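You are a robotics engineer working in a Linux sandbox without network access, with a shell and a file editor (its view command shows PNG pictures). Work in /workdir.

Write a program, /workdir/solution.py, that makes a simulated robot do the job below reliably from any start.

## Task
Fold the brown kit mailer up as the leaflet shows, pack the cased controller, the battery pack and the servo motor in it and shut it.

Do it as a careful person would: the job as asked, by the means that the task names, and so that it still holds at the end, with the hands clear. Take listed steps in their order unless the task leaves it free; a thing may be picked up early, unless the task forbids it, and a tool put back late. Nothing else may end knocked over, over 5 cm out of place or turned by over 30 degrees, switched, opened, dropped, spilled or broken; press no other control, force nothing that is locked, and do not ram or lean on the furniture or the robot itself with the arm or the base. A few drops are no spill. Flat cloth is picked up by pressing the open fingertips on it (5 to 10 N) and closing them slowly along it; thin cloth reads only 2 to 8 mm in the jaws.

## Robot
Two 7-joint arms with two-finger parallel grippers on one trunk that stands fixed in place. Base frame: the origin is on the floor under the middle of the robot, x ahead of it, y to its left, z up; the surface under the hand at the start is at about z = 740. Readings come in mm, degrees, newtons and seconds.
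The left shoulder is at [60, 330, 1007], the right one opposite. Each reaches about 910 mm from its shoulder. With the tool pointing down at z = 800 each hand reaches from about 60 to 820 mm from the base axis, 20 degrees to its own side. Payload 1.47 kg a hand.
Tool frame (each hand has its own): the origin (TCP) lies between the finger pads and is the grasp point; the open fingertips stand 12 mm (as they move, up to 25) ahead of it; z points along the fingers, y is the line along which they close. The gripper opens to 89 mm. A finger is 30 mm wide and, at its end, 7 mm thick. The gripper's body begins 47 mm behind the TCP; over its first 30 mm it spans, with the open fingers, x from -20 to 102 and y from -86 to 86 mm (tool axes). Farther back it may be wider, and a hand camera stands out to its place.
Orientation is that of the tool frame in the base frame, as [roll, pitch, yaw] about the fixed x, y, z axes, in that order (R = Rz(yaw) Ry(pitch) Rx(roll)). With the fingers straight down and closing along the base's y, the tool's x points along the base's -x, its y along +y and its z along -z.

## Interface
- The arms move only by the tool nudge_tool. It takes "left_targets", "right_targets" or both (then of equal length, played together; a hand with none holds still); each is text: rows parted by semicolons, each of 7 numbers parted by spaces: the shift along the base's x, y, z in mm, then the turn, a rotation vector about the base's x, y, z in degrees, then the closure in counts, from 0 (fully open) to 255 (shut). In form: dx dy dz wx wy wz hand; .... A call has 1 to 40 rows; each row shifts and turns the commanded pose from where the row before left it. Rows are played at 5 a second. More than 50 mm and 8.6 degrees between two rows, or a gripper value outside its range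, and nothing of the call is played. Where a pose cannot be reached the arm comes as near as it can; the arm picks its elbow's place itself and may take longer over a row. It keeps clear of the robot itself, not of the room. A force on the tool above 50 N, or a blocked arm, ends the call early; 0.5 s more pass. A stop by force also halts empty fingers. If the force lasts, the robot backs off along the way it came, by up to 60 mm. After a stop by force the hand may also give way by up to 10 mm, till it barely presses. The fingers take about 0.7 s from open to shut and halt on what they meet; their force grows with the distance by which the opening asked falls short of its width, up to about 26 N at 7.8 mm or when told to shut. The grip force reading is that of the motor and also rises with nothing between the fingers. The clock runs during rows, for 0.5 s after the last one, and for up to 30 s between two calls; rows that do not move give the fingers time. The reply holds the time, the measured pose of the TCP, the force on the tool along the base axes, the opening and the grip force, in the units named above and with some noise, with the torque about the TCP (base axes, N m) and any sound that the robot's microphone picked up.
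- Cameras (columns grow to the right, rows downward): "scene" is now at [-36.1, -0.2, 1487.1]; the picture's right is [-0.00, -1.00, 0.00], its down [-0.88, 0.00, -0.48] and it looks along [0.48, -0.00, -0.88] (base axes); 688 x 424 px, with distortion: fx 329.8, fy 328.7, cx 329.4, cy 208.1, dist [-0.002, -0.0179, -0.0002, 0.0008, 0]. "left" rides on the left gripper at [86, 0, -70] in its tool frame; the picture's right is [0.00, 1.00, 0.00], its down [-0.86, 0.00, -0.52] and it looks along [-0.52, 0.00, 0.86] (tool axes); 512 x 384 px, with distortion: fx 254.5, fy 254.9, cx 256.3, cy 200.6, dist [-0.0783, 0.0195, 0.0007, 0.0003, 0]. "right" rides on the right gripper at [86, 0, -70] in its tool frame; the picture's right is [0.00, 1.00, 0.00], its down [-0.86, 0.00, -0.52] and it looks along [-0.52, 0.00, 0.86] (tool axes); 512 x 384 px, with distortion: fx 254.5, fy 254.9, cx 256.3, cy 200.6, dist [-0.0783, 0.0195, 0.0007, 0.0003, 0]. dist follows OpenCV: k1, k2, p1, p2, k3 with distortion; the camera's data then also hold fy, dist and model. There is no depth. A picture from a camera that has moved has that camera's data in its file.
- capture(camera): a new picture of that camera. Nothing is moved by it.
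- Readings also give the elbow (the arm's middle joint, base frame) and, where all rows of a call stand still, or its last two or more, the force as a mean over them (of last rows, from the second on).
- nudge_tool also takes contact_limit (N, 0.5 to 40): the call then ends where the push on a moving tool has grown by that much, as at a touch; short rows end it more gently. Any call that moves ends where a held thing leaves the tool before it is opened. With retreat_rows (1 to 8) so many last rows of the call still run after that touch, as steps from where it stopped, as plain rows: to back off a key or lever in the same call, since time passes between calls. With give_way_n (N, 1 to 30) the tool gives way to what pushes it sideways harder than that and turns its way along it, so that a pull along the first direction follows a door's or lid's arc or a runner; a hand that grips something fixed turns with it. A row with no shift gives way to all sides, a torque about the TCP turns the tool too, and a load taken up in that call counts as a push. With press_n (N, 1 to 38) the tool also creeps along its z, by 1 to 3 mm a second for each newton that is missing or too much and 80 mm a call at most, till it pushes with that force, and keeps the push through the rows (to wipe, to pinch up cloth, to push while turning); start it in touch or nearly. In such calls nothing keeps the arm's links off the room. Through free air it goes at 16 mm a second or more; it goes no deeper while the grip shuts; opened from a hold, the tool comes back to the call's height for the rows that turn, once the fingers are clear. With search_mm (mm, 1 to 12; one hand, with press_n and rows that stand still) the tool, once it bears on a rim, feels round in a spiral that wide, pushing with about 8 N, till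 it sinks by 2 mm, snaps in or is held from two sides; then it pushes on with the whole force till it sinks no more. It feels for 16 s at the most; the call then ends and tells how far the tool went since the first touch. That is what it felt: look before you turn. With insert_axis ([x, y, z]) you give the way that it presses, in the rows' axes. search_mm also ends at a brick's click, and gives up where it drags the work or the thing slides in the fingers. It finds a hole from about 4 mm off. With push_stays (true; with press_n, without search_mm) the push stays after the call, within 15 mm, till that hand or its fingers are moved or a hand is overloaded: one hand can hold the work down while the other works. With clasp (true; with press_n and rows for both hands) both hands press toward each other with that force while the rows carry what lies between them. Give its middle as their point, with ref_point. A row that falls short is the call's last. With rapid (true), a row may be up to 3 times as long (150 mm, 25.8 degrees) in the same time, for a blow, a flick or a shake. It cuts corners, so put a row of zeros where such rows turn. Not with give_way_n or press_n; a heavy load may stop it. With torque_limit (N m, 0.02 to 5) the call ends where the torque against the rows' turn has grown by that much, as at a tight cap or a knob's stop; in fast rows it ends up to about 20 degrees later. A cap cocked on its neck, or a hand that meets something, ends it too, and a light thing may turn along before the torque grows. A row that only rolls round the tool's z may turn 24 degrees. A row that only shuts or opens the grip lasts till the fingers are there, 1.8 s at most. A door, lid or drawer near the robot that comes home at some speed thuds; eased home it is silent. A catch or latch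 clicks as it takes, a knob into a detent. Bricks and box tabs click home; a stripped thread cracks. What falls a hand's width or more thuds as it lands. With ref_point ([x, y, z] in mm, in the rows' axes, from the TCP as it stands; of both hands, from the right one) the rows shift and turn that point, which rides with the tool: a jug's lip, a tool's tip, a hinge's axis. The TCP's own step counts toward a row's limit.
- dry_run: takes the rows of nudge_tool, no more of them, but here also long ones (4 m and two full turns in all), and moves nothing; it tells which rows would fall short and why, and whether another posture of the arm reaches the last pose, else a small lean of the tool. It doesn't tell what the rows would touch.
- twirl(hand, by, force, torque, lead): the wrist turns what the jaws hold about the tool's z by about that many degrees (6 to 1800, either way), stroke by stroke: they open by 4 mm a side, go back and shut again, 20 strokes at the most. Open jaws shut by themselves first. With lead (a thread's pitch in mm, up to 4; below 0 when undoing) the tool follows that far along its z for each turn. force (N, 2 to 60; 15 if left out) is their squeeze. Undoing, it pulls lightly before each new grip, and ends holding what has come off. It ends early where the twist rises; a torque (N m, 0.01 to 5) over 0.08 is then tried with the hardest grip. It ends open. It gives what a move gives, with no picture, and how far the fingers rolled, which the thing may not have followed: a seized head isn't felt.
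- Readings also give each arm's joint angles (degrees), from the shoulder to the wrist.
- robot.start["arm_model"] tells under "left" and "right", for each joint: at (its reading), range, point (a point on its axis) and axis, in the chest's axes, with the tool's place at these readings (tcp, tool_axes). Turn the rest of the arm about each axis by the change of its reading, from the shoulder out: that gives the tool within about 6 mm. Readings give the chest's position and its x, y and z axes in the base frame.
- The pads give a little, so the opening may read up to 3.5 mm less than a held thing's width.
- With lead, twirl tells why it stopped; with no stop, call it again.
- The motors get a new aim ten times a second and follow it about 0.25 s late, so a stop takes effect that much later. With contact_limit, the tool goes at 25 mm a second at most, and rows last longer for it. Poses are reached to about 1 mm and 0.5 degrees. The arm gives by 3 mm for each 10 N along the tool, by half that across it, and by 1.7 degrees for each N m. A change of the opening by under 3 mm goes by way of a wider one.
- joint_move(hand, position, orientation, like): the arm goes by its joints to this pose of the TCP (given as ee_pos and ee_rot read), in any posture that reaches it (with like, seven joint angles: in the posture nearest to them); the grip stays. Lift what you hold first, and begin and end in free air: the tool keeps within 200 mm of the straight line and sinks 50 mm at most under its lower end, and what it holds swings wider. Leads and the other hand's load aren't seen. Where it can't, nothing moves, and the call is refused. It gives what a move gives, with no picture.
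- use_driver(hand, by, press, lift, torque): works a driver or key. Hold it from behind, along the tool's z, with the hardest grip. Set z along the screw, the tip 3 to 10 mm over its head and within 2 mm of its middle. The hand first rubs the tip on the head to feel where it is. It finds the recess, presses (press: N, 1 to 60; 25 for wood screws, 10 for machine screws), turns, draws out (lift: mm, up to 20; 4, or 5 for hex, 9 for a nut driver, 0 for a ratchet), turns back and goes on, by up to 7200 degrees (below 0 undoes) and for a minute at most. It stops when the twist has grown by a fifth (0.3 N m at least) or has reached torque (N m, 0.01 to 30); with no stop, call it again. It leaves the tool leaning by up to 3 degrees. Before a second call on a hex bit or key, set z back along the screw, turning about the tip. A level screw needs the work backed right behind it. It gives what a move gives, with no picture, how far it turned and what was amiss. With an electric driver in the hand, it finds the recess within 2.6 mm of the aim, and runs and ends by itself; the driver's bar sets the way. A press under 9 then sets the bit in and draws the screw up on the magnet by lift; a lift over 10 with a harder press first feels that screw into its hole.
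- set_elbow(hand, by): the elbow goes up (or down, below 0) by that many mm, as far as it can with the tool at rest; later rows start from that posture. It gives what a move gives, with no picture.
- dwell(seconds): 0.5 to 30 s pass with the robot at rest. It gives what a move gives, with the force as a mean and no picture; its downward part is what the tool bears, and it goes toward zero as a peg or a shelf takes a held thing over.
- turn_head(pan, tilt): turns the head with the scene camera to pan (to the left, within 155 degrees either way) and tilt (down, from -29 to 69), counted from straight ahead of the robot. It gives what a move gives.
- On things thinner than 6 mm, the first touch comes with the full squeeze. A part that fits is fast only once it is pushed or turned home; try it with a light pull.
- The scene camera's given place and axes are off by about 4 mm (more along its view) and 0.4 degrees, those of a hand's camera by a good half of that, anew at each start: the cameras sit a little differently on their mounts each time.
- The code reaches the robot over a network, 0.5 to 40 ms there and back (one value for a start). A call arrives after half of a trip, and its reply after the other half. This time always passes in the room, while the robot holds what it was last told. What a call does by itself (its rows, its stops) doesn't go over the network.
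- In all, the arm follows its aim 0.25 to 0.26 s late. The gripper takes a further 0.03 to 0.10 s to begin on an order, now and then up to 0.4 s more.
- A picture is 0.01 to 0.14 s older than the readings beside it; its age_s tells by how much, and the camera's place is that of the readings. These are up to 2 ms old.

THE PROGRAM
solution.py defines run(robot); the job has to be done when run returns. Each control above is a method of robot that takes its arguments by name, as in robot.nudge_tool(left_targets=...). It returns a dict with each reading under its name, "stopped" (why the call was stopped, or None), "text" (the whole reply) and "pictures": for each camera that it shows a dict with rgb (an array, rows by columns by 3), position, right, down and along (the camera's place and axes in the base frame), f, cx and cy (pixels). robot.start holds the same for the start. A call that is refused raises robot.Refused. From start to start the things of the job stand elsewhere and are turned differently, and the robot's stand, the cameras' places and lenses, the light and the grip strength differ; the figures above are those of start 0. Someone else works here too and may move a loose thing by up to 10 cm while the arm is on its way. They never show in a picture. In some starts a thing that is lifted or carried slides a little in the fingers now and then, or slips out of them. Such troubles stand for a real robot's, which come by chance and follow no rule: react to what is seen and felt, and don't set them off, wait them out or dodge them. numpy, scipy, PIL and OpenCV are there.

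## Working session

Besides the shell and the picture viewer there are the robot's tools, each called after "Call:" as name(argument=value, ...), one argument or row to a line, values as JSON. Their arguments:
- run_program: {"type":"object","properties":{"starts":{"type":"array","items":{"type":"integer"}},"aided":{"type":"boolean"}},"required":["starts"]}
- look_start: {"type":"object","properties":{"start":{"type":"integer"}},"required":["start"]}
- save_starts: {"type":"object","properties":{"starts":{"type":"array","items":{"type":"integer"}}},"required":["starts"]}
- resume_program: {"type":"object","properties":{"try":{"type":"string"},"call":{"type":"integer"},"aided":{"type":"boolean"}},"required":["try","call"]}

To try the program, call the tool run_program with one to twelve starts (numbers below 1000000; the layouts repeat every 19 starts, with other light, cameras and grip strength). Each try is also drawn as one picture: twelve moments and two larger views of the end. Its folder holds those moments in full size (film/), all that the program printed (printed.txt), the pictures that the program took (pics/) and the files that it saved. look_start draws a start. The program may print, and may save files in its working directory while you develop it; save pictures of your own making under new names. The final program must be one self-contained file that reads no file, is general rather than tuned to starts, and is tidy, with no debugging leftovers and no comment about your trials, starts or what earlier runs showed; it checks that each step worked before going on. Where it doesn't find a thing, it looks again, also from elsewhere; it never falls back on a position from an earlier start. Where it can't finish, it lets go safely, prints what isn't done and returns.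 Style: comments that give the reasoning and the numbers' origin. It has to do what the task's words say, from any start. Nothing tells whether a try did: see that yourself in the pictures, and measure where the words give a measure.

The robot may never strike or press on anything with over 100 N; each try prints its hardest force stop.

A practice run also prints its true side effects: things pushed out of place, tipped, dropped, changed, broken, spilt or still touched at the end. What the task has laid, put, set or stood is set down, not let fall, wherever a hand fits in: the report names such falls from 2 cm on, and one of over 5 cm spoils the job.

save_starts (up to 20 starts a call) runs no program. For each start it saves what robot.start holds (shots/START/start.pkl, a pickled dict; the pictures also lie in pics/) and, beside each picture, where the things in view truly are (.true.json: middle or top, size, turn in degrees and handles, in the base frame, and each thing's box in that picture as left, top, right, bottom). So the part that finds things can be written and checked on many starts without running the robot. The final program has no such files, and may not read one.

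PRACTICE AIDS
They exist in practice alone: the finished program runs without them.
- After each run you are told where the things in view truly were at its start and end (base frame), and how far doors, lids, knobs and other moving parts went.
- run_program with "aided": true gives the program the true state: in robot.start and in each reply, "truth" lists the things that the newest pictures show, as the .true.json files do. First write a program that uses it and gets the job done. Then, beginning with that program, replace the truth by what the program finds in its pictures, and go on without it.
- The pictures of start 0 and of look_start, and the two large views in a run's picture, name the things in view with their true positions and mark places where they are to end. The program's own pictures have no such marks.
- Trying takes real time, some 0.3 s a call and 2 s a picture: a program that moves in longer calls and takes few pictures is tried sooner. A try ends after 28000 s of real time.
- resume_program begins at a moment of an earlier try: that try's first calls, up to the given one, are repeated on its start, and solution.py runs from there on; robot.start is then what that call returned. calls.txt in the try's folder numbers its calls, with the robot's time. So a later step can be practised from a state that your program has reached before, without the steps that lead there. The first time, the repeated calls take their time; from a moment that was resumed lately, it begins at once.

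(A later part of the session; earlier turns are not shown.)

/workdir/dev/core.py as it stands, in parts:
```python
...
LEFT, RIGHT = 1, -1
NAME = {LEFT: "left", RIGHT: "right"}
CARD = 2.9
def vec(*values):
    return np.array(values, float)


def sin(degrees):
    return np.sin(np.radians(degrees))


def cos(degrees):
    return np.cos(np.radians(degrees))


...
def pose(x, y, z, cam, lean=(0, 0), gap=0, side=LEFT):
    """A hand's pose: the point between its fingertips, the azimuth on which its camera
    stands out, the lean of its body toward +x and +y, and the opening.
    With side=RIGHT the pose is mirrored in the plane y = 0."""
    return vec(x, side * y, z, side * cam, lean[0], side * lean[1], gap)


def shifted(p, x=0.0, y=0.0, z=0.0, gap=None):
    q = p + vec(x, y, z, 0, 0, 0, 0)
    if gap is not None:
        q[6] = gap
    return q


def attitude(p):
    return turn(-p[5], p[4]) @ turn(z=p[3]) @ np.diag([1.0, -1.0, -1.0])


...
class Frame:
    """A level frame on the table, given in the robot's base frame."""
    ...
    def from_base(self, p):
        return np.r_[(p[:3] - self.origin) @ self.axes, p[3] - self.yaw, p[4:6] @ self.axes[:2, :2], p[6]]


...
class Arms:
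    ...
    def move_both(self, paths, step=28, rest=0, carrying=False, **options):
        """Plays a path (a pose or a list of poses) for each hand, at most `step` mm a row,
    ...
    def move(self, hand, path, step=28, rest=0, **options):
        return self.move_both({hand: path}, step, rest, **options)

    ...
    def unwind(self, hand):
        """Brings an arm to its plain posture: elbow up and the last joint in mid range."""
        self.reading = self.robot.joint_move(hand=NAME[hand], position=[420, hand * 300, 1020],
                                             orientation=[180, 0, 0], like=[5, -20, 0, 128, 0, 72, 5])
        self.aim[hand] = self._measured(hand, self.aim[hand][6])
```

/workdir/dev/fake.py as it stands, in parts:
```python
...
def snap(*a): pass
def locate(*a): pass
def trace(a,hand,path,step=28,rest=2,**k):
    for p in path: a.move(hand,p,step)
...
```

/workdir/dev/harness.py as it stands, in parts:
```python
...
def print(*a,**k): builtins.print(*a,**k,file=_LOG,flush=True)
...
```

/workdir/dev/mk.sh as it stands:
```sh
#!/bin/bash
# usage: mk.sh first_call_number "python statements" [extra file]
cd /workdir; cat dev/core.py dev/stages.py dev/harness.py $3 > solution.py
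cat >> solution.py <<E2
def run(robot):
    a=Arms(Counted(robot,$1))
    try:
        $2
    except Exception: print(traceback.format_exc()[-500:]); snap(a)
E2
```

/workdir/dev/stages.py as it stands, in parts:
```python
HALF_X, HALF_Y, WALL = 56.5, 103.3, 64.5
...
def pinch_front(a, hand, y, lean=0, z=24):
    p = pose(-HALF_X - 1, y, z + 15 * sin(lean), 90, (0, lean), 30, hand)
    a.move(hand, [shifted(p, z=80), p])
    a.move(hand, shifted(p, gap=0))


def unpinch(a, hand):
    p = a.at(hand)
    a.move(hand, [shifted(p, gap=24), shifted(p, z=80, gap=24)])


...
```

View /workdir/pics/m.png

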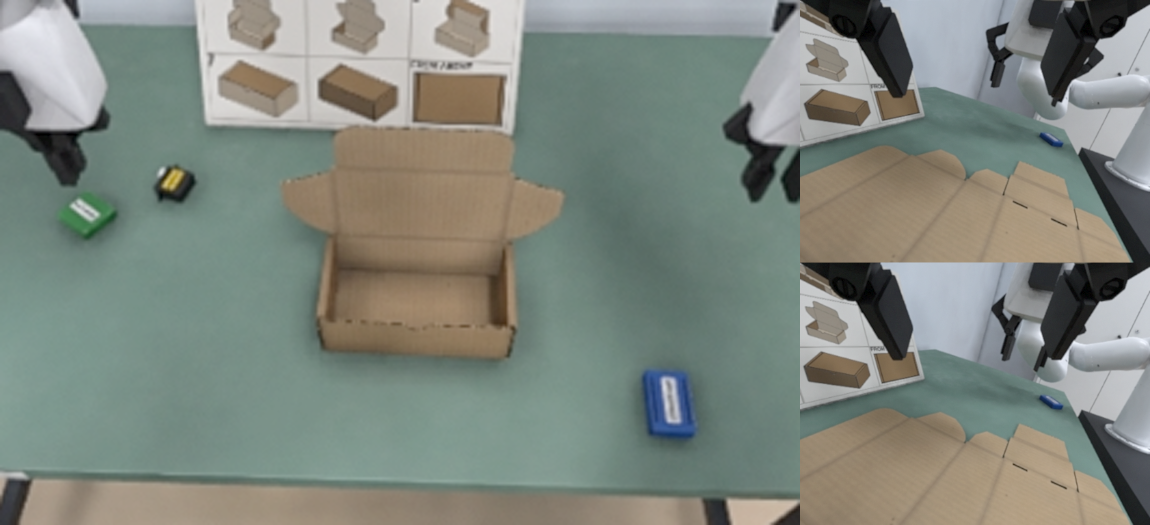

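```bash
cd /workdir; cat >> dev/stages.py <<'E'


def pack(a, hand, item, width, y, lean):
    box = a.frame
    x0, y0, yaw = item
    cam = min((yaw + 180 * k for k in range(-2, 3)), key=lambda c: abs(hand * c + 60))
    a.frame = Frame(x0, y0, box.origin[2], cam)
    grip = pose(4, 0, 9, 0, (10, 0), width + 24)
    a.move(hand, shifted(grip, z=100), rest=1)
    snap(a, NAME[hand])
    a.move(hand, grip, rest=1)
    a.move(hand, shifted(grip, gap=width - 12), rest=3)
    a.move(hand, shifted(a.at(hand), z=90), carrying=True)
    a.frame = box
    # The thing was taken with the hand leaning 10 degrees toward its camera
    down = pose(-6, y, CARD + 9 + width / 2 * sin(lean), -180, (-10, -lean), width - 12, hand)
    up = -attitude(down)[:, 2] * vec(0, 1, 1)
    a.move(hand, [shifted(down, y=hand * 150, z=90), shifted(down, *(90 * up)), shifted(down, *(15 * up))], rest=1, carrying=True)
    snap(a, NAME[hand])
    a.move(hand, shifted(down, z=-1), step=2, contact_limit=3, carrying=True)
    here = a.at(hand)
    a.move(hand, [shifted(here, gap=width + g) for g in (0, 2, 4, 6, 6, 6)])
    a.move(hand, [shifted(a.at(hand), *(30 * up)), shifted(a.at(hand), *(90 * up))], step=12, rest=1)
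    r = snap(a, NAME[hand])
    for t in r['truth']:
        if not t['name'].startswith('brown'): print(t['name'], box.from_base(np.r_[t['centre'], 0, 0, 0, 0])[:3], t['yaw'], t['tilt'])
    a.move(hand, shifted(a.at(hand), y=hand * 170))


def from_side(x, y, z, gap, hand, roll=0):
    return pose(x, y, z, -90 - roll, (0, 80), gap, hand)


def fold_flap(a, w):
    def at(t, gap, y=62):
        return from_side(HALF_X - 36 * sin(t), y, 176 + 36 * cos(t), gap, w, t) + pose(0, 0, 0, 0, (0, 10), 0, w)
    a.move(w, [at(0, 50, 190), at(0, 50)], rest=1)
    snap(a, NAME[w], 'scene')
    a.move(w, at(0, 8), rest=2)
    trace(a, w, [at(t, 8) for t in (30, 60, 90, 120)])
    snap(a, NAME[w], 'scene')
    a.move(w, [at(t, 8) for t in (100, 80, 60)] + [at(60, 24)] * 2 + [at(60, 24, 190)])


def fold_wing(a, w):
    def jaws(front, rear, y):
        return from_side((front + rear) / 2, y, 135, rear - front, w)
    way = [jaws(84, 84, 190), jaws(84, 84, 126), jaws(45, 45, 126), jaws(28, 50, 116), jaws(26, 76, 100), jaws(26, 76, 48)]
    a.move(w, way[:2])
    trace(a, w, way[2:] + [jaws(36, 59, 48), jaws(42, 58, 48)], step=8)
    a.move(w, a.at(w), rest=10)
    snap(a, NAME[w], 'scene')
    a.move(w, [way[-1]] * 3 + [jaws(20, 70, 100), jaws(20, 70, 170)], step=10)
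    snap(a, NAME[w], 'scene')


def shut(a, w):
    def tent(lid, flap, r=38, slack=0):
        x = HALF_X - 109 * sin(lid) - r * sin(lid + flap) + 1.5 * cos(lid + flap)
        z = 66.5 + 109 * cos(lid) + r * cos(lid + flap) + 1.5 * sin(lid + flap)
        rear = HALF_X + (1.5 - (z - 66.5) * sin(lid)) / cos(lid) + slack
        return pose((x + rear) / 2, 0, z, 90, (0, 0), rear - x, w)
    a.move(w, [shifted(tent(0, 50, 42, 25), y=w * 150, z=40), shifted(tent(0, 50, 42, 25), z=40), tent(0, 50, 42, 25)])
    trace(a, w, [tent(3, 85, 40, 10), tent(15, 98, 38, 3), tent(30, 105), tent(45, 110), tent(52, 113), tent(57, 113), tent(62, 110, 32), tent(68, 104, 26), tent(75, 100, 17)], step=5)
    snap(a, NAME[w], 'scene')
    p = a.at(w)
    a.move(w, [shifted(p, x=-3, z=3, gap=p[6] + 6), shifted(p, x=-3, z=60, gap=p[6] + 6)], step=8, rest=2)
    a.move(w, [pose(-35, 0, 135, 90, side=w)] * 3 + [pose(-35, 0, 100, 90, side=w)], step=10)
    trace(a, w, [pose(-38, 0, z, 90, side=w) for z in (85, 75, 70, 67, 64)], step=5)
    snap(a, NAME[w], 'scene')
    a.move(w, a.at(w), rest=39)
    a.move(w, pose(-38, 0, 130, 90, side=w), step=5, rest=10)
    snap(a, NAME[w], 'scene')
E
cat > dev/x.py <<'E'
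def ex(a,T):
    it=lambda n:(*T[n]['centre'][:2],T[n]['yaw'])
    pack(a,RIGHT,it('cased controller'),46,55,16)
    pack(a,LEFT,it('battery pack'),52,52,16)
    pack(a,LEFT,it('servo motor'),43,-3,0)
def ex2(a):
    a.unwind(LEFT); a.unwind(RIGHT); locate(a)
    pinch_front(a,RIGHT,60,12); locate(a); fold_flap(a,LEFT); fold_wing(a,LEFT)
    a.move(LEFT,pose(-60,200,120,0)); unpinch(a,RIGHT); a.move(RIGHT,pose(-60,200,120,90,side=RIGHT))
    pinch_front(a,LEFT,60,12); a.move(RIGHT,pose(-20,220,150,-90,side=RIGHT)); fold_wing(a,RIGHT); unpinch(a,LEFT)
    a.move_both({LEFT:pose(-60,200,150,90),RIGHT:pose(-20,260,180,-90,side=RIGHT)}); locate(a); shut(a,LEFT)
E
python3 dev/fake.py "[7]" "exec(open('dev/x.py').read()); a.frame=Frame(450,0,740,0); ex(a,truth(7))";python3 dev/fake.py "[7]" "exec(open('dev/x.py').read()); a.frame=Frame(450,0,740,0); ex2(a)"
dev/mk.sh 177 "T=locate(a); ex(a,T); ex2(a)" dev/x.py
```

```text
7 [450.   0.] 0 clear 73 plug-cam ex2:11 | J7 276 ex2:8 | J4 92..148 J6 22..110 J5 94 J2 34 Traceback (most recent call last):
  File "/workdir/dev/fake.py", line 17, in <module>
    exec(sys.argv[2])
    ~~~~^^^^^^^^^^^^^
  File "<string>", line 1, in <module>
  File "<string>", line 3, in ex
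  File "<string>", line 199, in pack
TypeError: 'NoneType' object is not subscriptable
```

```bash
cd /workdir; ls dev; wc dev/*.py
```

```text
core.py
crop.py
e1.py
e2.py
e2_backlift.py
e3.py
e4.py
e5.py
e6.py
e7.py
fake.py
harness.py
kin.py
l.sh
lib0.py
lib1.py
mk.sh
mont.py
rect.py
stages.py
top.py
x.py
  181   940  7733 dev/core.py
   13    45   624 dev/crop.py
   20    37  1078 dev/e1.py
   20    47  1045 dev/e2.py
   20    47  1045 dev/e2_backlift.py
   17    40   936 dev/e3.py
   21    41  1124 dev/e4.py
   16    36   711 dev/e5.py
   30    74  1575 dev/e6.py
   16    55   827 dev/e7.py
   20   101  1284 dev/fake.py
   45   200  2534 dev/harness.py
   78   249  4445 dev/kin.py
   23    71  1163 dev/lib0.py
  100   441  5936 dev/lib1.py
   14    67   821 dev/mont.py
   13    36   812 dev/rect.py
  247  1710 11355 dev/stages.py
   17    51  1093 dev/top.py
   11    29   666 dev/x.py
  922  4317 46807 total
```

```bash
cd /workdir; cat dev/core.py; cat dev/harness.py; cat dev/mk.sh; cat dev/x.py
```

```text
import re

import cv2
import numpy as np
from numpy.linalg import norm
from scipy.spatial.transform import Rotation

LEFT, RIGHT = 1, -1
NAME = {LEFT: "left", RIGHT: "right"}
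CARD = 2.9


def vec(*values):
    return np.array(values, float)


def sin(degrees):
    return np.sin(np.radians(degrees))


def cos(degrees):
    return np.cos(np.radians(degrees))


def turn(x=0.0, y=0.0, z=0.0):
    """Matrix of a rotation vector given in degrees."""
    return Rotation.from_rotvec([x, y, z], degrees=True).as_matrix()


def pose(x, y, z, cam, lean=(0, 0), gap=0, side=LEFT):
    """A hand's pose: the point between its fingertips, the azimuth on which its camera
    stands out, the lean of its body toward +x and +y, and the opening.
    With side=RIGHT the pose is mirrored in the plane y = 0."""
    return vec(x, side * y, z, side * cam, lean[0], side * lean[1], gap)


def shifted(p, x=0.0, y=0.0, z=0.0, gap=None):
    q = p + vec(x, y, z, 0, 0, 0, 0)
    if gap is not None:
        q[6] = gap
    return q


def attitude(p):
    return turn(-p[5], p[4]) @ turn(z=p[3]) @ np.diag([1.0, -1.0, -1.0])


def tip_ahead(gap):
    """The fingers ride on 55 mm links: their tips are 12 mm (open) to 24.5 mm ahead of the TCP."""
    return np.sqrt(55.0 ** 2 - (gap / 2 - 9.0) ** 2) - 29.9


class Frame:
    """A level frame on the table, given in the robot's base frame."""

    def __init__(self, x, y, z, yaw):
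        self.origin, self.yaw, self.axes = vec(x, y, z), yaw, turn(z=yaw)

    def to_base(self, p):
        return np.r_[self.origin + self.axes @ p[:3], p[3] + self.yaw, self.axes[:2, :2] @ p[4:6], p[6]]

    def from_base(self, p):
        return np.r_[(p[:3] - self.origin) @ self.axes, p[3] - self.yaw, p[4:6] @ self.axes[:2, :2], p[6]]


class Trouble(Exception):
    """A step did not work."""


class Arms:
    """Moves the fingertips along paths given in self.frame."""

    def __init__(self, robot):
        self.robot, self.reading = robot, robot.start
        self.frame = Frame(0, 0, 740, 0)
        self.heard = ""
        self.aim = {}
        for hand in NAME:
            self.aim[hand] = self._measured(hand, min(self.opening(hand), 89))

    def opening(self, hand):
        return self.reading[NAME[hand] + "_gripper_width"]

    def _base_force(self, hand):
        name = NAME[hand]
        return np.array(self.reading.get(name + "_mean force", self.reading[name + "_ft_force"]))

    def force(self, hand):
        return self._base_force(hand) @ self.frame.axes

    @staticmethod
    def _unwrapped(hand, p):
        # The last joint cannot pass the azimuth at which the camera points back along the
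        # forearm, some 145 degrees to the hand's own side, so azimuths are counted from there.
        p[3] = hand * ((hand * p[3] - 145) % 360 + 145)
        return p

    def _measured(self, hand, gap, unloaded=True):
        axes = Rotation.from_euler("xyz", self.reading[NAME[hand] + "_ee_rot"], degrees=True).as_matrix()
        tip = self.reading[NAME[hand] + "_ee_pos"] + axes[:, 2] * tip_ahead(gap)
        if unloaded:
            # The arm gives 0.3 mm/N along the tool and half that across it.
            tip = tip - axes @ (self._base_force(hand) @ axes * vec(0.15, 0.15, 0.3))
        up = -axes[:, 2]
        level = max(np.hypot(up[0], up[1]), 1e-9)
        lean = up[:2] / level * np.degrees(np.arctan2(level, up[2]))
        cam = turn(lean[1], -lean[0]) @ axes[:, 0]
        return self._unwrapped(hand, np.r_[tip, np.degrees(np.arctan2(cam[1], cam[0])), lean, gap])

    def at(self, hand):
        """The pose that the hand was last told to take."""
        return self.frame.from_base(self.aim[hand])

    def tip(self, hand):
        """Where the fingertips really are."""
        return self.frame.from_base(self._measured(hand, self.opening(hand), unloaded=False))[:3]

    def _steps(self, paths, step, rest):
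        """Cuts the paths into the poses of single rows: an array of rows by hands by 7."""
        steps = [np.array([self.aim[hand] for hand in paths])]
        for i in range(max(map(len, paths.values()))):
            goal = np.array([self._unwrapped(hand, self.frame.to_base(path[min(i, len(path) - 1)]))
                             for hand, path in paths.items()])
            change = goal - steps[-1]
            count = max(norm(change[:, :3], axis=1).max() / step, norm(change[:, 3:6], axis=1).max() / 7.5)
            steps += list(np.linspace(steps[-1], goal, max(int(np.ceil(count - 0.05)), 1) + 1)[1:])
        return np.array(steps[1:] + steps[-1:] * rest)

    @staticmethod
    def _row(p, q):
        before, after = attitude(p), attitude(q)
        shift = q[:3] - after[:, 2] * tip_ahead(q[6]) - p[:3] + before[:, 2] * tip_ahead(p[6])
        spin = Rotation.from_matrix(after @ before.T).as_rotvec(degrees=True)
        return "%.3f %.3f %.3f %.3f %.3f %.3f %d" % (*shift, *spin, round(255 * (1 - q[6] / 89)))

    def move_both(self, paths, step=28, rest=0, carrying=False, **options):
        """Plays a path (a pose or a list of poses) for each hand, at most `step` mm a row,
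        then `rest` still rows. Returns whether a contact_limit ended it."""
        steps = self._steps({hand: np.atleast_2d(path) for hand, path in paths.items()}, step, rest)
        while len(steps):
            targets = {}
            for i, hand in enumerate(paths):
                way = [self.aim[hand], *steps[:40, i]]
                targets[NAME[hand] + "_targets"] = ";".join(map(self._row, way, way[1:]))
            self.reading = self.robot.nudge_tool(**targets, **options)
            self.heard += self.reading["text"]
            stopped, short = self.reading["stopped"], "out of reach" in self.reading["text"]
            last_row = re.search(r"in row (\d+)", stopped or "")
            played = min(max(int(last_row[1]), 1) if last_row else 40, len(steps))
            for i, hand in enumerate(paths):
                told = steps[played - 1, i]
                now = self._measured(hand, told[6], unloaded=not stopped)
                at_rest = rest and played == len(steps) and norm(self.force(hand)) < 1.5
                # Rows are relative, so the aim is taken anew from the readings wherever they tell it.
                if stopped or short or at_rest:
                    self.aim[hand] = now
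                else:
                    self.aim[hand] = np.r_[now[:3], told[3:]] if "press_n" in options else told
            steps = steps[played:]
            if stopped and "left the tool" in stopped and not carrying:
                continue  # card that gives way between the fingers reads like a lost load
            if short or (stopped and ("contact_limit" not in options or "left the tool" in stopped)):
                raise Trouble(stopped or "a pose is out of reach")
            if stopped:
                return True
        return False

    def move(self, hand, path, step=28, rest=0, **options):
        return self.move_both({hand: path}, step, rest, **options)

    def press(self, hand, newtons, along=(0, 0, -1), path=None, step=28, rest=6):
        """Pushes with a set force, standing still or along a short path."""
        axis = self.frame.axes @ along / np.linalg.norm(along)
        self.move(hand, self.at(hand) if path is None else path, step, rest,
                  press_n=newtons, insert_axis=axis.tolist())

    def unwind(self, hand):
        """Brings an arm to its plain posture: elbow up and the last joint in mid range."""
        self.reading = self.robot.joint_move(hand=NAME[hand], position=[420, hand * 300, 1020],
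                                             orientation=[180, 0, 0], like=[5, -20, 0, 128, 0, 72, 5])
        self.aim[hand] = self._measured(hand, self.aim[hand][6])
import builtins, traceback
np.set_printoptions(precision=1,suppress=True,linewidth=200)
_LOG=open('log.txt','w')
def print(*a,**k): builtins.print(*a,**k,file=_LOG,flush=True)
SH={'front wall':'F','back wall':'B','lid':'lid','tuck flap':'tk','left front ear':'lfe','right front ear':'rfe','left back ear':'lbe','right back ear':'rbe','left outer wall':'lo','left wall top':'lt','left inner wall':'li','right outer wall':'ro','right wall top':'rt','right inner wall':'ri','left lid wing':'lw','right lid wing':'rw'}
_prev={}; _J=open('joints.txt','w')
def angles(r,full=False):
    T={t['name']:t for t in r.get('truth',[])}; o=[]
    for k,v in SH.items():
        t=T.get('brown kit mailer '+k)
        if t and (abs(t['now']-_prev.get(v,0))>.7 or full): o.append('%s=%.0f'%(v,t['now'])); _prev[v]=t['now']
    m=T.get('brown kit mailer')
    if m:
        s='box(%d %d %d y%.0f t%s)'%(*m['centre'],m['yaw']+90,m['tilt'])
        if s!=_prev.get('box') or full: o.append(s)
        _prev['box']=s
    return ' '.join(o)
def f3(v,n=0): return '('+' '.join('%.*f'%(n,x) for x in v)+')'
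_mb=Arms.move_both
def _move_both(s,paths,*a,**k):
    try: return _mb(s,paths,*a,**k)
    finally:
        fr=[f for f in traceback.extract_stack()[:-1] if f.name not in('move','press','move_both')][-1]
        r=s.reading
        x=[l[:200] for l in r['text'].split('\n') if any(w in l for w in('reach','sound','click','heard','thud'))]
        print('%d t%.0f %s'%(s.robot.n,r['t'],fr.name[:10]),*['%s%s F%s'%(NAME[h][0],f3(s.tip(h)),f3(s.force(h),1))+(' w%.1f'%s.opening(h) if abs(s.opening(h)-s.aim[h][6])>1 else '') for h in paths],angles(r),(r['stopped'] or '')[:70],*x)
Arms.move_both=_move_both
class Counted:
    def __init__(s,r,n): s.r=r; s.n=n; s.start=r.start; s.Refused=r.Refused
    def __getattr__(s,k):
        def f(**kw):
            s.n+=1; r=getattr(s.r,k)(**kw)
            if 'left_joint angles' in r: builtins.print(s.n,*r['left_joint angles'],*r['right_joint angles'],file=_J,flush=True)
            return r
        return f
def snap(a,*cams):
    for c in cams or ('scene',): r=a.robot.capture(camera=c); cv2.imwrite('s%d.png'%a.robot.n,r['pictures'][c]['rgb'][...,::-1]); print('%d snap'%a.robot.n,c,angles(r,True))
    return r
def locate(a,new=True):
    r=snap(a) if new else a.reading
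    T={t['name']:t for t in r['truth']}; m=T['brown kit mailer']
    a.frame=Frame(*m['centre'][:2],740,(m['yaw']+180)%180-90)
    return T
def trace(a,hand,path,step=28,rest=2,**k):
    for p in path: a.move(hand,p,step,rest,**k)
#!/bin/bash
# usage: mk.sh first_call_number "python statements" [extra file]
cd /workdir; cat dev/core.py dev/stages.py dev/harness.py $3 > solution.py
cat >> solution.py <<E2
def run(robot):
    a=Arms(Counted(robot,$1))
    try:
        $2
    except Exception: print(traceback.format_exc()[-500:]); snap(a)
E2
def ex(a,T):
    it=lambda n:(*T[n]['centre'][:2],T[n]['yaw'])
    pack(a,RIGHT,it('cased controller'),46,55,16)
    pack(a,LEFT,it('battery pack'),52,52,16)
    pack(a,LEFT,it('servo motor'),43,-3,0)
def ex2(a):
    a.unwind(LEFT); a.unwind(RIGHT); locate(a)
    pinch_front(a,RIGHT,60,12); locate(a); fold_flap(a,LEFT); fold_wing(a,LEFT)
    a.move(LEFT,pose(-60,200,120,0)); unpinch(a,RIGHT); a.move(RIGHT,pose(-60,200,120,90,side=RIGHT))
    pinch_front(a,LEFT,60,12); a.move(RIGHT,pose(-20,220,150,-90,side=RIGHT)); fold_wing(a,RIGHT); unpinch(a,LEFT)
    a.move_both({LEFT:pose(-60,200,150,90),RIGHT:pose(-20,260,180,-90,side=RIGHT)}); locate(a); shut(a,LEFT)
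```

```bash
cd /workdir; cat dev/stages.py; cat dev/fake.py
```

```text
HALF_X, HALF_Y, WALL = 56.5, 103.3, 64.5


def home(side, cam):
    return pose(-20, 270, 200, cam, side=side)


def rise(a, hand, z):
    p = a.at(hand)
    if p[2] < z:
        a.move(hand, shifted(p, z=z - p[2]))


def hold_down(a, hand, p, newtons=20, above=90):
    """p: pose with z = 0"""
    axes = attitude(p)
    z = CARD + 15 * abs(axes[2, 0]) + (p[6] / 2 + 7) * abs(axes[2, 1])
    a.move(hand, [shifted(p, z=above), shifted(p, z=z + 12), shifted(p, z=z + 2)], rest=1)
    a.press(hand, newtons, axes[:, 2] + vec(0, 0, -1), rest=8)


def catch_edge(a, hand, p, inward):
    """p: pose (z = 0) in which the outer finger's pad touches the edge"""
    p = shifted(p, *(-3 * inward))
    a.move(hand, [shifted(p, z=60), shifted(p, z=15), shifted(p, z=5)], rest=1)
    a.press(hand, 2, rest=6)
    a.press(hand, 2, path=shifted(a.at(hand), *(6 * inward)), step=1, rest=2)


def let_go(a, hand, z=60):
    p = a.at(hand)
    a.move(hand, [shifted(p, z=2, gap=min(p[6] + 8, 89)), shifted(p, *(-z * attitude(p)[:, 2]), gap=min(p[6] + 8, 89))], step=12)


def lift_edge(a, hand, inward, radius, start, end, newtons):
    """Follows an edge along its arc while pushing it toward the hinge."""
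    angles = start + np.r_[0, 0, 0, 0, 0, 0.2, 0.4, 0.8, 1.5, np.linspace(2.5, end - start, int((end - start) * radius / 230))]
    for part in (angles[:17], angles[16:]):
        p, t0 = a.at(hand), part[0]
        path = [shifted(p, *(radius * (cos(t0) - cos(t)) * inward + vec(0, 0, radius * (sin(t) - sin(t0))))) for t in part[1:]]
        a.press(hand, newtons, inward - vec(0, 0, 0.8 * sin(t0)), path, rest=2)


def front_wall(a, s):
    """s: the hand that holds"""
    h = -s
    a.move_both({s: pose(80, 120, 220, 0, (22, 0), 70, s), h: pose(-91, 160, 220, -90, (-3, 0), 60, h)})
    hold_down(a, s, pose(82, 20 * h, 0, 0, (22, 0), 70), 24)
    catch_edge(a, h, pose(-91, 26, 0, -90, (-3, 0), 60, h), vec(1, 0, 0))
    lift_edge(a, h, vec(1, 0, 0), 177.5, 0, 30, 10)
    a.move(h, a.at(h), rest=15)

    def blade(x, z):
        return pose(x - 7, 26, z, -90, (-8, 0), side=h)
    a.move(h, [shifted(a.at(h), -25, 0, -30), shifted(a.at(h), -55, 0, -35), blade(-135, 45), blade(-125, 7)], step=12)
    a.press(h, 8, (1, 0, 0))
    lift_edge(a, h, vec(1, 0, 0), 177.5, 6, 38, 8)
    a.move(h, a.at(h), rest=10)
    trace(a, h, [blade(-74, 96), blade(-62, 96), blade(-43, 88), [blade(-45, 70), blade(-43, 55)]], step=4)

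    def on_wall(t, r):
        return blade(-HALF_X - r * cos(t) - 1.5 * sin(t), 1.5 + r * sin(t) - 1.5 * cos(t))
    a.move(h, [on_wall(120, 53), on_wall(135, 51), on_wall(142, 49)], step=5)
    a.press(h, 14, vec(0.45, 0, -0.9), rest=39)
    a.move(h, [on_wall(t, 50) for t in (135, 120, 105, 90, 75)] + [blade(-88, 55), blade(-88, 120)], step=8)
    let_go(a, s, 100)


def pinch_front(a, hand, y, lean=0, z=24):
    p = pose(-HALF_X - 1, y, z + 15 * sin(lean), 90, (0, lean), 30, hand)
    a.move(hand, [shifted(p, z=80), p])
    a.move(hand, shifted(p, gap=0))


def unpinch(a, hand):
    p = a.at(hand)
    a.move(hand, [shifted(p, gap=24), shifted(p, z=80, gap=24)])


def slide(a, hand, x, y):
    p = a.at(hand)
    a.frame = Frame(x, y, a.frame.origin[2], 0)
    a.move(hand, p, step=12)


def set_square(a, hand, x, y):
    pinch_front(a, hand, -20, z=32)
    slide(a, hand, x, y)
    a.press(hand, 5, rest=14)


def back_wall(a, s):
    """s: the hand that lifts"""
    h = -s

    def behind(t, r, y=-20, off=0, lean=0):
        return pose(HALF_X + r * cos(t) + 8.5, y, 1.5 + r * sin(t) - off, 90, (lean, 0), 0, s)
    a.move(s, [pose(240, 109, 100, 90, side=s), pose(240, 109, 6, 90, (5, 0), 0, s)], rest=1)
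    a.press(s, 5, (-1, 0, 0), rest=10)
    lift_edge(a, s, vec(-1, 0, 0), 170, 9, 38, 5)
    p = a.at(s)
    trace(a, s, [shifted(p, 170 * (cos(t) - cos(38)), 0, 170 * (sin(t) - sin(38)) - 0.25 * (t - 38)) for t in (50, 62, 74, 86, 98, 104)], step=14)
    a.move(s, [pose(170, 109, 135, 90, side=s), pose(265, 109, 120, 90, (-5, 0), side=s)], step=20)
    unpinch(a, h)
    a.move_both({h: pose(0, 205, 110, 90, (0, 0), 80, h), s: pose(265, 40, 120, 90, (-5, 0), side=s)})
    hold_down(a, h, pose(0, 207, 0, 90, (0, 3), 80, h), 20)
    locate(a)
    trace(a, s, [behind(50, 232, 40, 25), behind(60, 232, 40, 25), behind(75, 232, 30, 25), behind(90, 232, 20, 25), behind(105, 205, 0), behind(120, 190), behind(130, 140), behind(136, 100), behind(140, 70), behind(142, 60)], step=14)
    a.move(s, a.at(s), rest=39)
    trace(a, s, [behind(t, r) for t, r in ((130, 100), (122, 150), (115, 215), (100, 215), (85, 215), (72, 215))], step=14)
    a.move(s, [shifted(a.at(s), z=50), pose(60, 220, 250, 90, side=s)])
    let_go(a, h, 100)
    snap(a)


def ears(a, w):
    def rear_pad(x, y, z, lean):
        return pose(x - 18, y, z, 90, (0, lean), 36, w)

    def blade(x, y, z=22):
        return pose(x, y, z, 90, (0, 12), 0, w)
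    back = [rear_pad(78, 148, 20, 33), rear_pad(48, 146, 20, 33), rear_pad(22, 134, 20, 30), rear_pad(17, 112, 18, 18), rear_pad(17, 90, 16, 12), rear_pad(17, 66, 16, 12)]
    front = [blade(-84, 148), blade(-45, 146), blade(-24, 130), blade(-19, 108), blade(-19, 66)]
    a.move(w, [rear_pad(78, 185, 90, 33), rear_pad(78, 180, 22, 33)])
    snap(a, NAME[w], 'scene')
    trace(a, w, back, step=8)
    a.move(w, a.at(w), rest=12)
    a.move(w, back[:1:-1] + [blade(-10, 180), blade(-84, 185)], step=12)
    snap(a, NAME[w], 'scene')
    a.move(w, front, step=8, rest=12)
    a.move(w, front[:1:-1] + [blade(-30, 160, 90)], step=12)
    snap(a, NAME[w], 'scene')


def pinch_flap(a, hand):
    def at(x, y, z, gap, lean=0):
        return pose(x, y, z, 90, (lean, 8), gap, hand)
    rise(a, hand, 120)
    a.move(hand, [at(-10, 190, 200, 0), at(175, 170, 205, 0), at(175, 55, 200, 0), at(120, 55, 205, 0)])
    a.move(hand, [at(60, 55, 212, 0), at(90, 55, 222, 0), at(90, 55, 245, 20)], step=12)
    a.move(hand, [at(70, 55, 245, 80)] * 4 + [at(70, 55, 208, 80), at(28, 55, 208, 66, -6)], step=15)
    a.move(hand, [at(40, 55, 208, 30, -6), at(49, 55, 208, 8, -6), at(50, 55, 208, 0, -6)], step=6, rest=3)


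def side_wall(a, w):
    def under(t, cam, lean, deep=18, x=-22):
        half = 15 * abs(sin(cam)) + 7 * abs(cos(cam))
        return pose(x, HALF_Y + 134 * cos(t) - deep * sin(lean) + half * cos(lean),
                    1.5 + 134 * sin(t) - deep * cos(lean) - half * sin(lean), cam, (0, lean), 0, w)

    def jaws(inner, outer, z, lean=0):
        return pose(-20, (inner + outer) / 2, z, -180, (-7, lean), outer - inner, w)
    level = a.at(-w)
    tilted = level + pose(0, 26, 4.5, 0, (0, 7), 0, -w)
    a.move_both({-w: [level, tilted], w: [pose(-10, 270, 100, -90, (0, 15), 0, w), shifted(under(16, -90, 40, 14, -10), y=20 * w)]})
    a.move(w, [under(16, -90, 40, 14, -10), under(25, -90, 40, 16, -10), under(35, -90, 40, 16, -10)], step=8)
    a.move_both({-w: level, w: under(45, -90, 35, 18, -10)}, step=8)
    a.move(w, [under(60, -120, 22), under(75, -150, 10), under(90, -180, 0, 22)], step=8)
    a.move(w, [jaws(100, 100, 110), jaws(86, 100, 104), jaws(74, 106, 95), jaws(66, 114, 85), jaws(62, 114, 72)], step=6)
    a.move(w, [jaws(62, 114, 60), jaws(64, 106, 48), jaws(68, 106, 34), jaws(72, 108, 18, -4)], step=5)
    a.move(w, [jaws(80, 108, 18, -4), jaws(88, 108, 19, -4), jaws(94, 107, 20, -3), jaws(100, 100, 20)], step=2, rest=5)
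    snap(a, NAME[w], 'scene')
    seat(a, w)


def seat(a, w):
    def jaws(inner, outer, z, lean=0):
        return pose(-20, (inner + outer) / 2, z, -180, (-7, lean), outer - inner, w)
    a.move(w, [jaws(85, 115, 20)] * 4 + [jaws(85, 115, 85), jaws(100, 100, 82), jaws(100, 100, 73)], step=15, rest=2)
    a.press(w, 12, rest=10)
    a.move(w, jaws(100, 100, 100), rest=1)
    snap(a, NAME[w], 'scene')


def pack(a, hand, item, width, y, lean):
    box = a.frame
    x0, y0, yaw = item
    cam = min((yaw + 180 * k for k in range(-2, 3)), key=lambda c: abs(hand * c + 60))
    a.frame = Frame(x0, y0, box.origin[2], cam)
    grip = pose(4, 0, 9, 0, (10, 0), width + 24)
    a.move(hand, shifted(grip, z=100), rest=1)
    snap(a, NAME[hand])
    a.move(hand, grip, rest=1)
    a.move(hand, shifted(grip, gap=width - 12), rest=3)
    a.move(hand, shifted(a.at(hand), z=90), carrying=True)
    a.frame = box
    # The thing was taken with the hand leaning 10 degrees toward its camera
    down = pose(-6, y, CARD + 9 + width / 2 * sin(lean), -180, (-10, -lean), width - 12, hand)
    up = -attitude(down)[:, 2] * vec(0, 1, 1)
    a.move(hand, [shifted(down, y=hand * 150, z=90), shifted(down, *(90 * up)), shifted(down, *(15 * up))], rest=1, carrying=True)
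    snap(a, NAME[hand])
    a.move(hand, shifted(down, z=-1), step=2, contact_limit=3, carrying=True)
    here = a.at(hand)
    a.move(hand, [shifted(here, gap=width + g) for g in (0, 2, 4, 6, 6, 6)])
    a.move(hand, [shifted(a.at(hand), *(30 * up)), shifted(a.at(hand), *(90 * up))], step=12, rest=1)
    r = snap(a, NAME[hand])
    for t in r['truth']:
        if not t['name'].startswith('brown'): print(t['name'], box.from_base(np.r_[t['centre'], 0, 0, 0, 0])[:3], t['yaw'], t['tilt'])
    a.move(hand, shifted(a.at(hand), y=hand * 170))


def from_side(x, y, z, gap, hand, roll=0):
    return pose(x, y, z, -90 - roll, (0, 80), gap, hand)


def fold_flap(a, w):
    def at(t, gap, y=62):
        return from_side(HALF_X - 36 * sin(t), y, 176 + 36 * cos(t), gap, w, t) + pose(0, 0, 0, 0, (0, 10), 0, w)
    a.move(w, [at(0, 50, 190), at(0, 50)], rest=1)
    snap(a, NAME[w], 'scene')
    a.move(w, at(0, 8), rest=2)
    trace(a, w, [at(t, 8) for t in (30, 60, 90, 120)])
    snap(a, NAME[w], 'scene')
    a.move(w, [at(t, 8) for t in (100, 80, 60)] + [at(60, 24)] * 2 + [at(60, 24, 190)])


def fold_wing(a, w):
    def jaws(front, rear, y):
        return from_side((front + rear) / 2, y, 135, rear - front, w)
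    way = [jaws(84, 84, 190), jaws(84, 84, 126), jaws(45, 45, 126), jaws(28, 50, 116), jaws(26, 76, 100), jaws(26, 76, 48)]
    a.move(w, way[:2])
    trace(a, w, way[2:] + [jaws(36, 59, 48), jaws(42, 58, 48)], step=8)
    a.move(w, a.at(w), rest=10)
    snap(a, NAME[w], 'scene')
    a.move(w, [way[-1]] * 3 + [jaws(20, 70, 100), jaws(20, 70, 170)], step=10)
    snap(a, NAME[w], 'scene')


def shut(a, w):
    def tent(lid, flap, r=38, slack=0):
        x = HALF_X - 109 * sin(lid) - r * sin(lid + flap) + 1.5 * cos(lid + flap)
        z = 66.5 + 109 * cos(lid) + r * cos(lid + flap) + 1.5 * sin(lid + flap)
        rear = HALF_X + (1.5 - (z - 66.5) * sin(lid)) / cos(lid) + slack
        return pose((x + rear) / 2, 0, z, 90, (0, 0), rear - x, w)
    a.move(w, [shifted(tent(0, 50, 42, 25), y=w * 150, z=40), shifted(tent(0, 50, 42, 25), z=40), tent(0, 50, 42, 25)])
    trace(a, w, [tent(3, 85, 40, 10), tent(15, 98, 38, 3), tent(30, 105), tent(45, 110), tent(52, 113), tent(57, 113), tent(62, 110, 32), tent(68, 104, 26), tent(75, 100, 17)], step=5)
    snap(a, NAME[w], 'scene')
    p = a.at(w)
    a.move(w, [shifted(p, x=-3, z=3, gap=p[6] + 6), shifted(p, x=-3, z=60, gap=p[6] + 6)], step=8, rest=2)
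    a.move(w, [pose(-35, 0, 135, 90, side=w)] * 3 + [pose(-35, 0, 100, 90, side=w)], step=10)
    trace(a, w, [pose(-38, 0, z, 90, side=w) for z in (85, 75, 70, 67, 64)], step=5)
    snap(a, NAME[w], 'scene')
    a.move(w, a.at(w), rest=39)
    a.move(w, pose(-38, 0, 130, 90, side=w), step=5, rest=10)
    snap(a, NAME[w], 'scene')
import sys,traceback; sys.path.insert(0,'/workdir/dev')
from kin import *
exec(open('/workdir/dev/core.py').read()); exec(open('/workdir/dev/stages.py').read())
def snap(*a): pass
def locate(*a): pass
def trace(a,hand,path,step=28,rest=2,**k):
    for p in path: a.move(hand,p,step)
_mb=Arms.move_both
def mb(s,*a,**k):
    fr=[f for f in traceback.extract_stack()[:-1] if f.filename=='<string>' and f.name not in('move','press','move_both','<module>')]
    s.robot.tag='%s:%d'%(fr[0].name,fr[0].lineno) if fr else ''
    return _mb(s,*a,**k)
Arms.move_both=mb
for n in eval(sys.argv[1]):
    m=truth(n)['brown kit mailer']; yaw=(m['yaw']+180)%180-90
    f=Fake(n); a=Arms(f); a.frame=Frame(*m['centre'][:2],740,yaw); a.unwind(1); a.unwind(-1); s=1 if yaw>0 else -1
    exec(sys.argv[2])
    L=f.log; c=min(L,key=lambda x:x[2]); e=max(L,key=lambda x:x[1]); j=max(L,key=lambda x:max(abs(x[5][6]),abs(x[6][6])))
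    Q=np.array([x[5] for x in L]+[x[6] for x in L])
    print(n,a.frame.origin[:2],a.frame.yaw,'clear %.0f %s-%s %s'%(c[2],c[3],c[4],c[0]),'| J7 %.0f %s'%(max(abs(j[5][6]),abs(j[6][6])),j[0]),'| J4 %.0f..%.0f J6 %.0f..%.0f J5 %.0f J2 %.0f'%(Q[:,3].min(),Q[:,3].max(),Q[:,5].min(),Q[:,5].max(),abs(Q[:,4]).max(),Q[:,1].max()),'| IK %.3f %s'%(e[1],e[0]) if e[1]>2e-3 else '')
```

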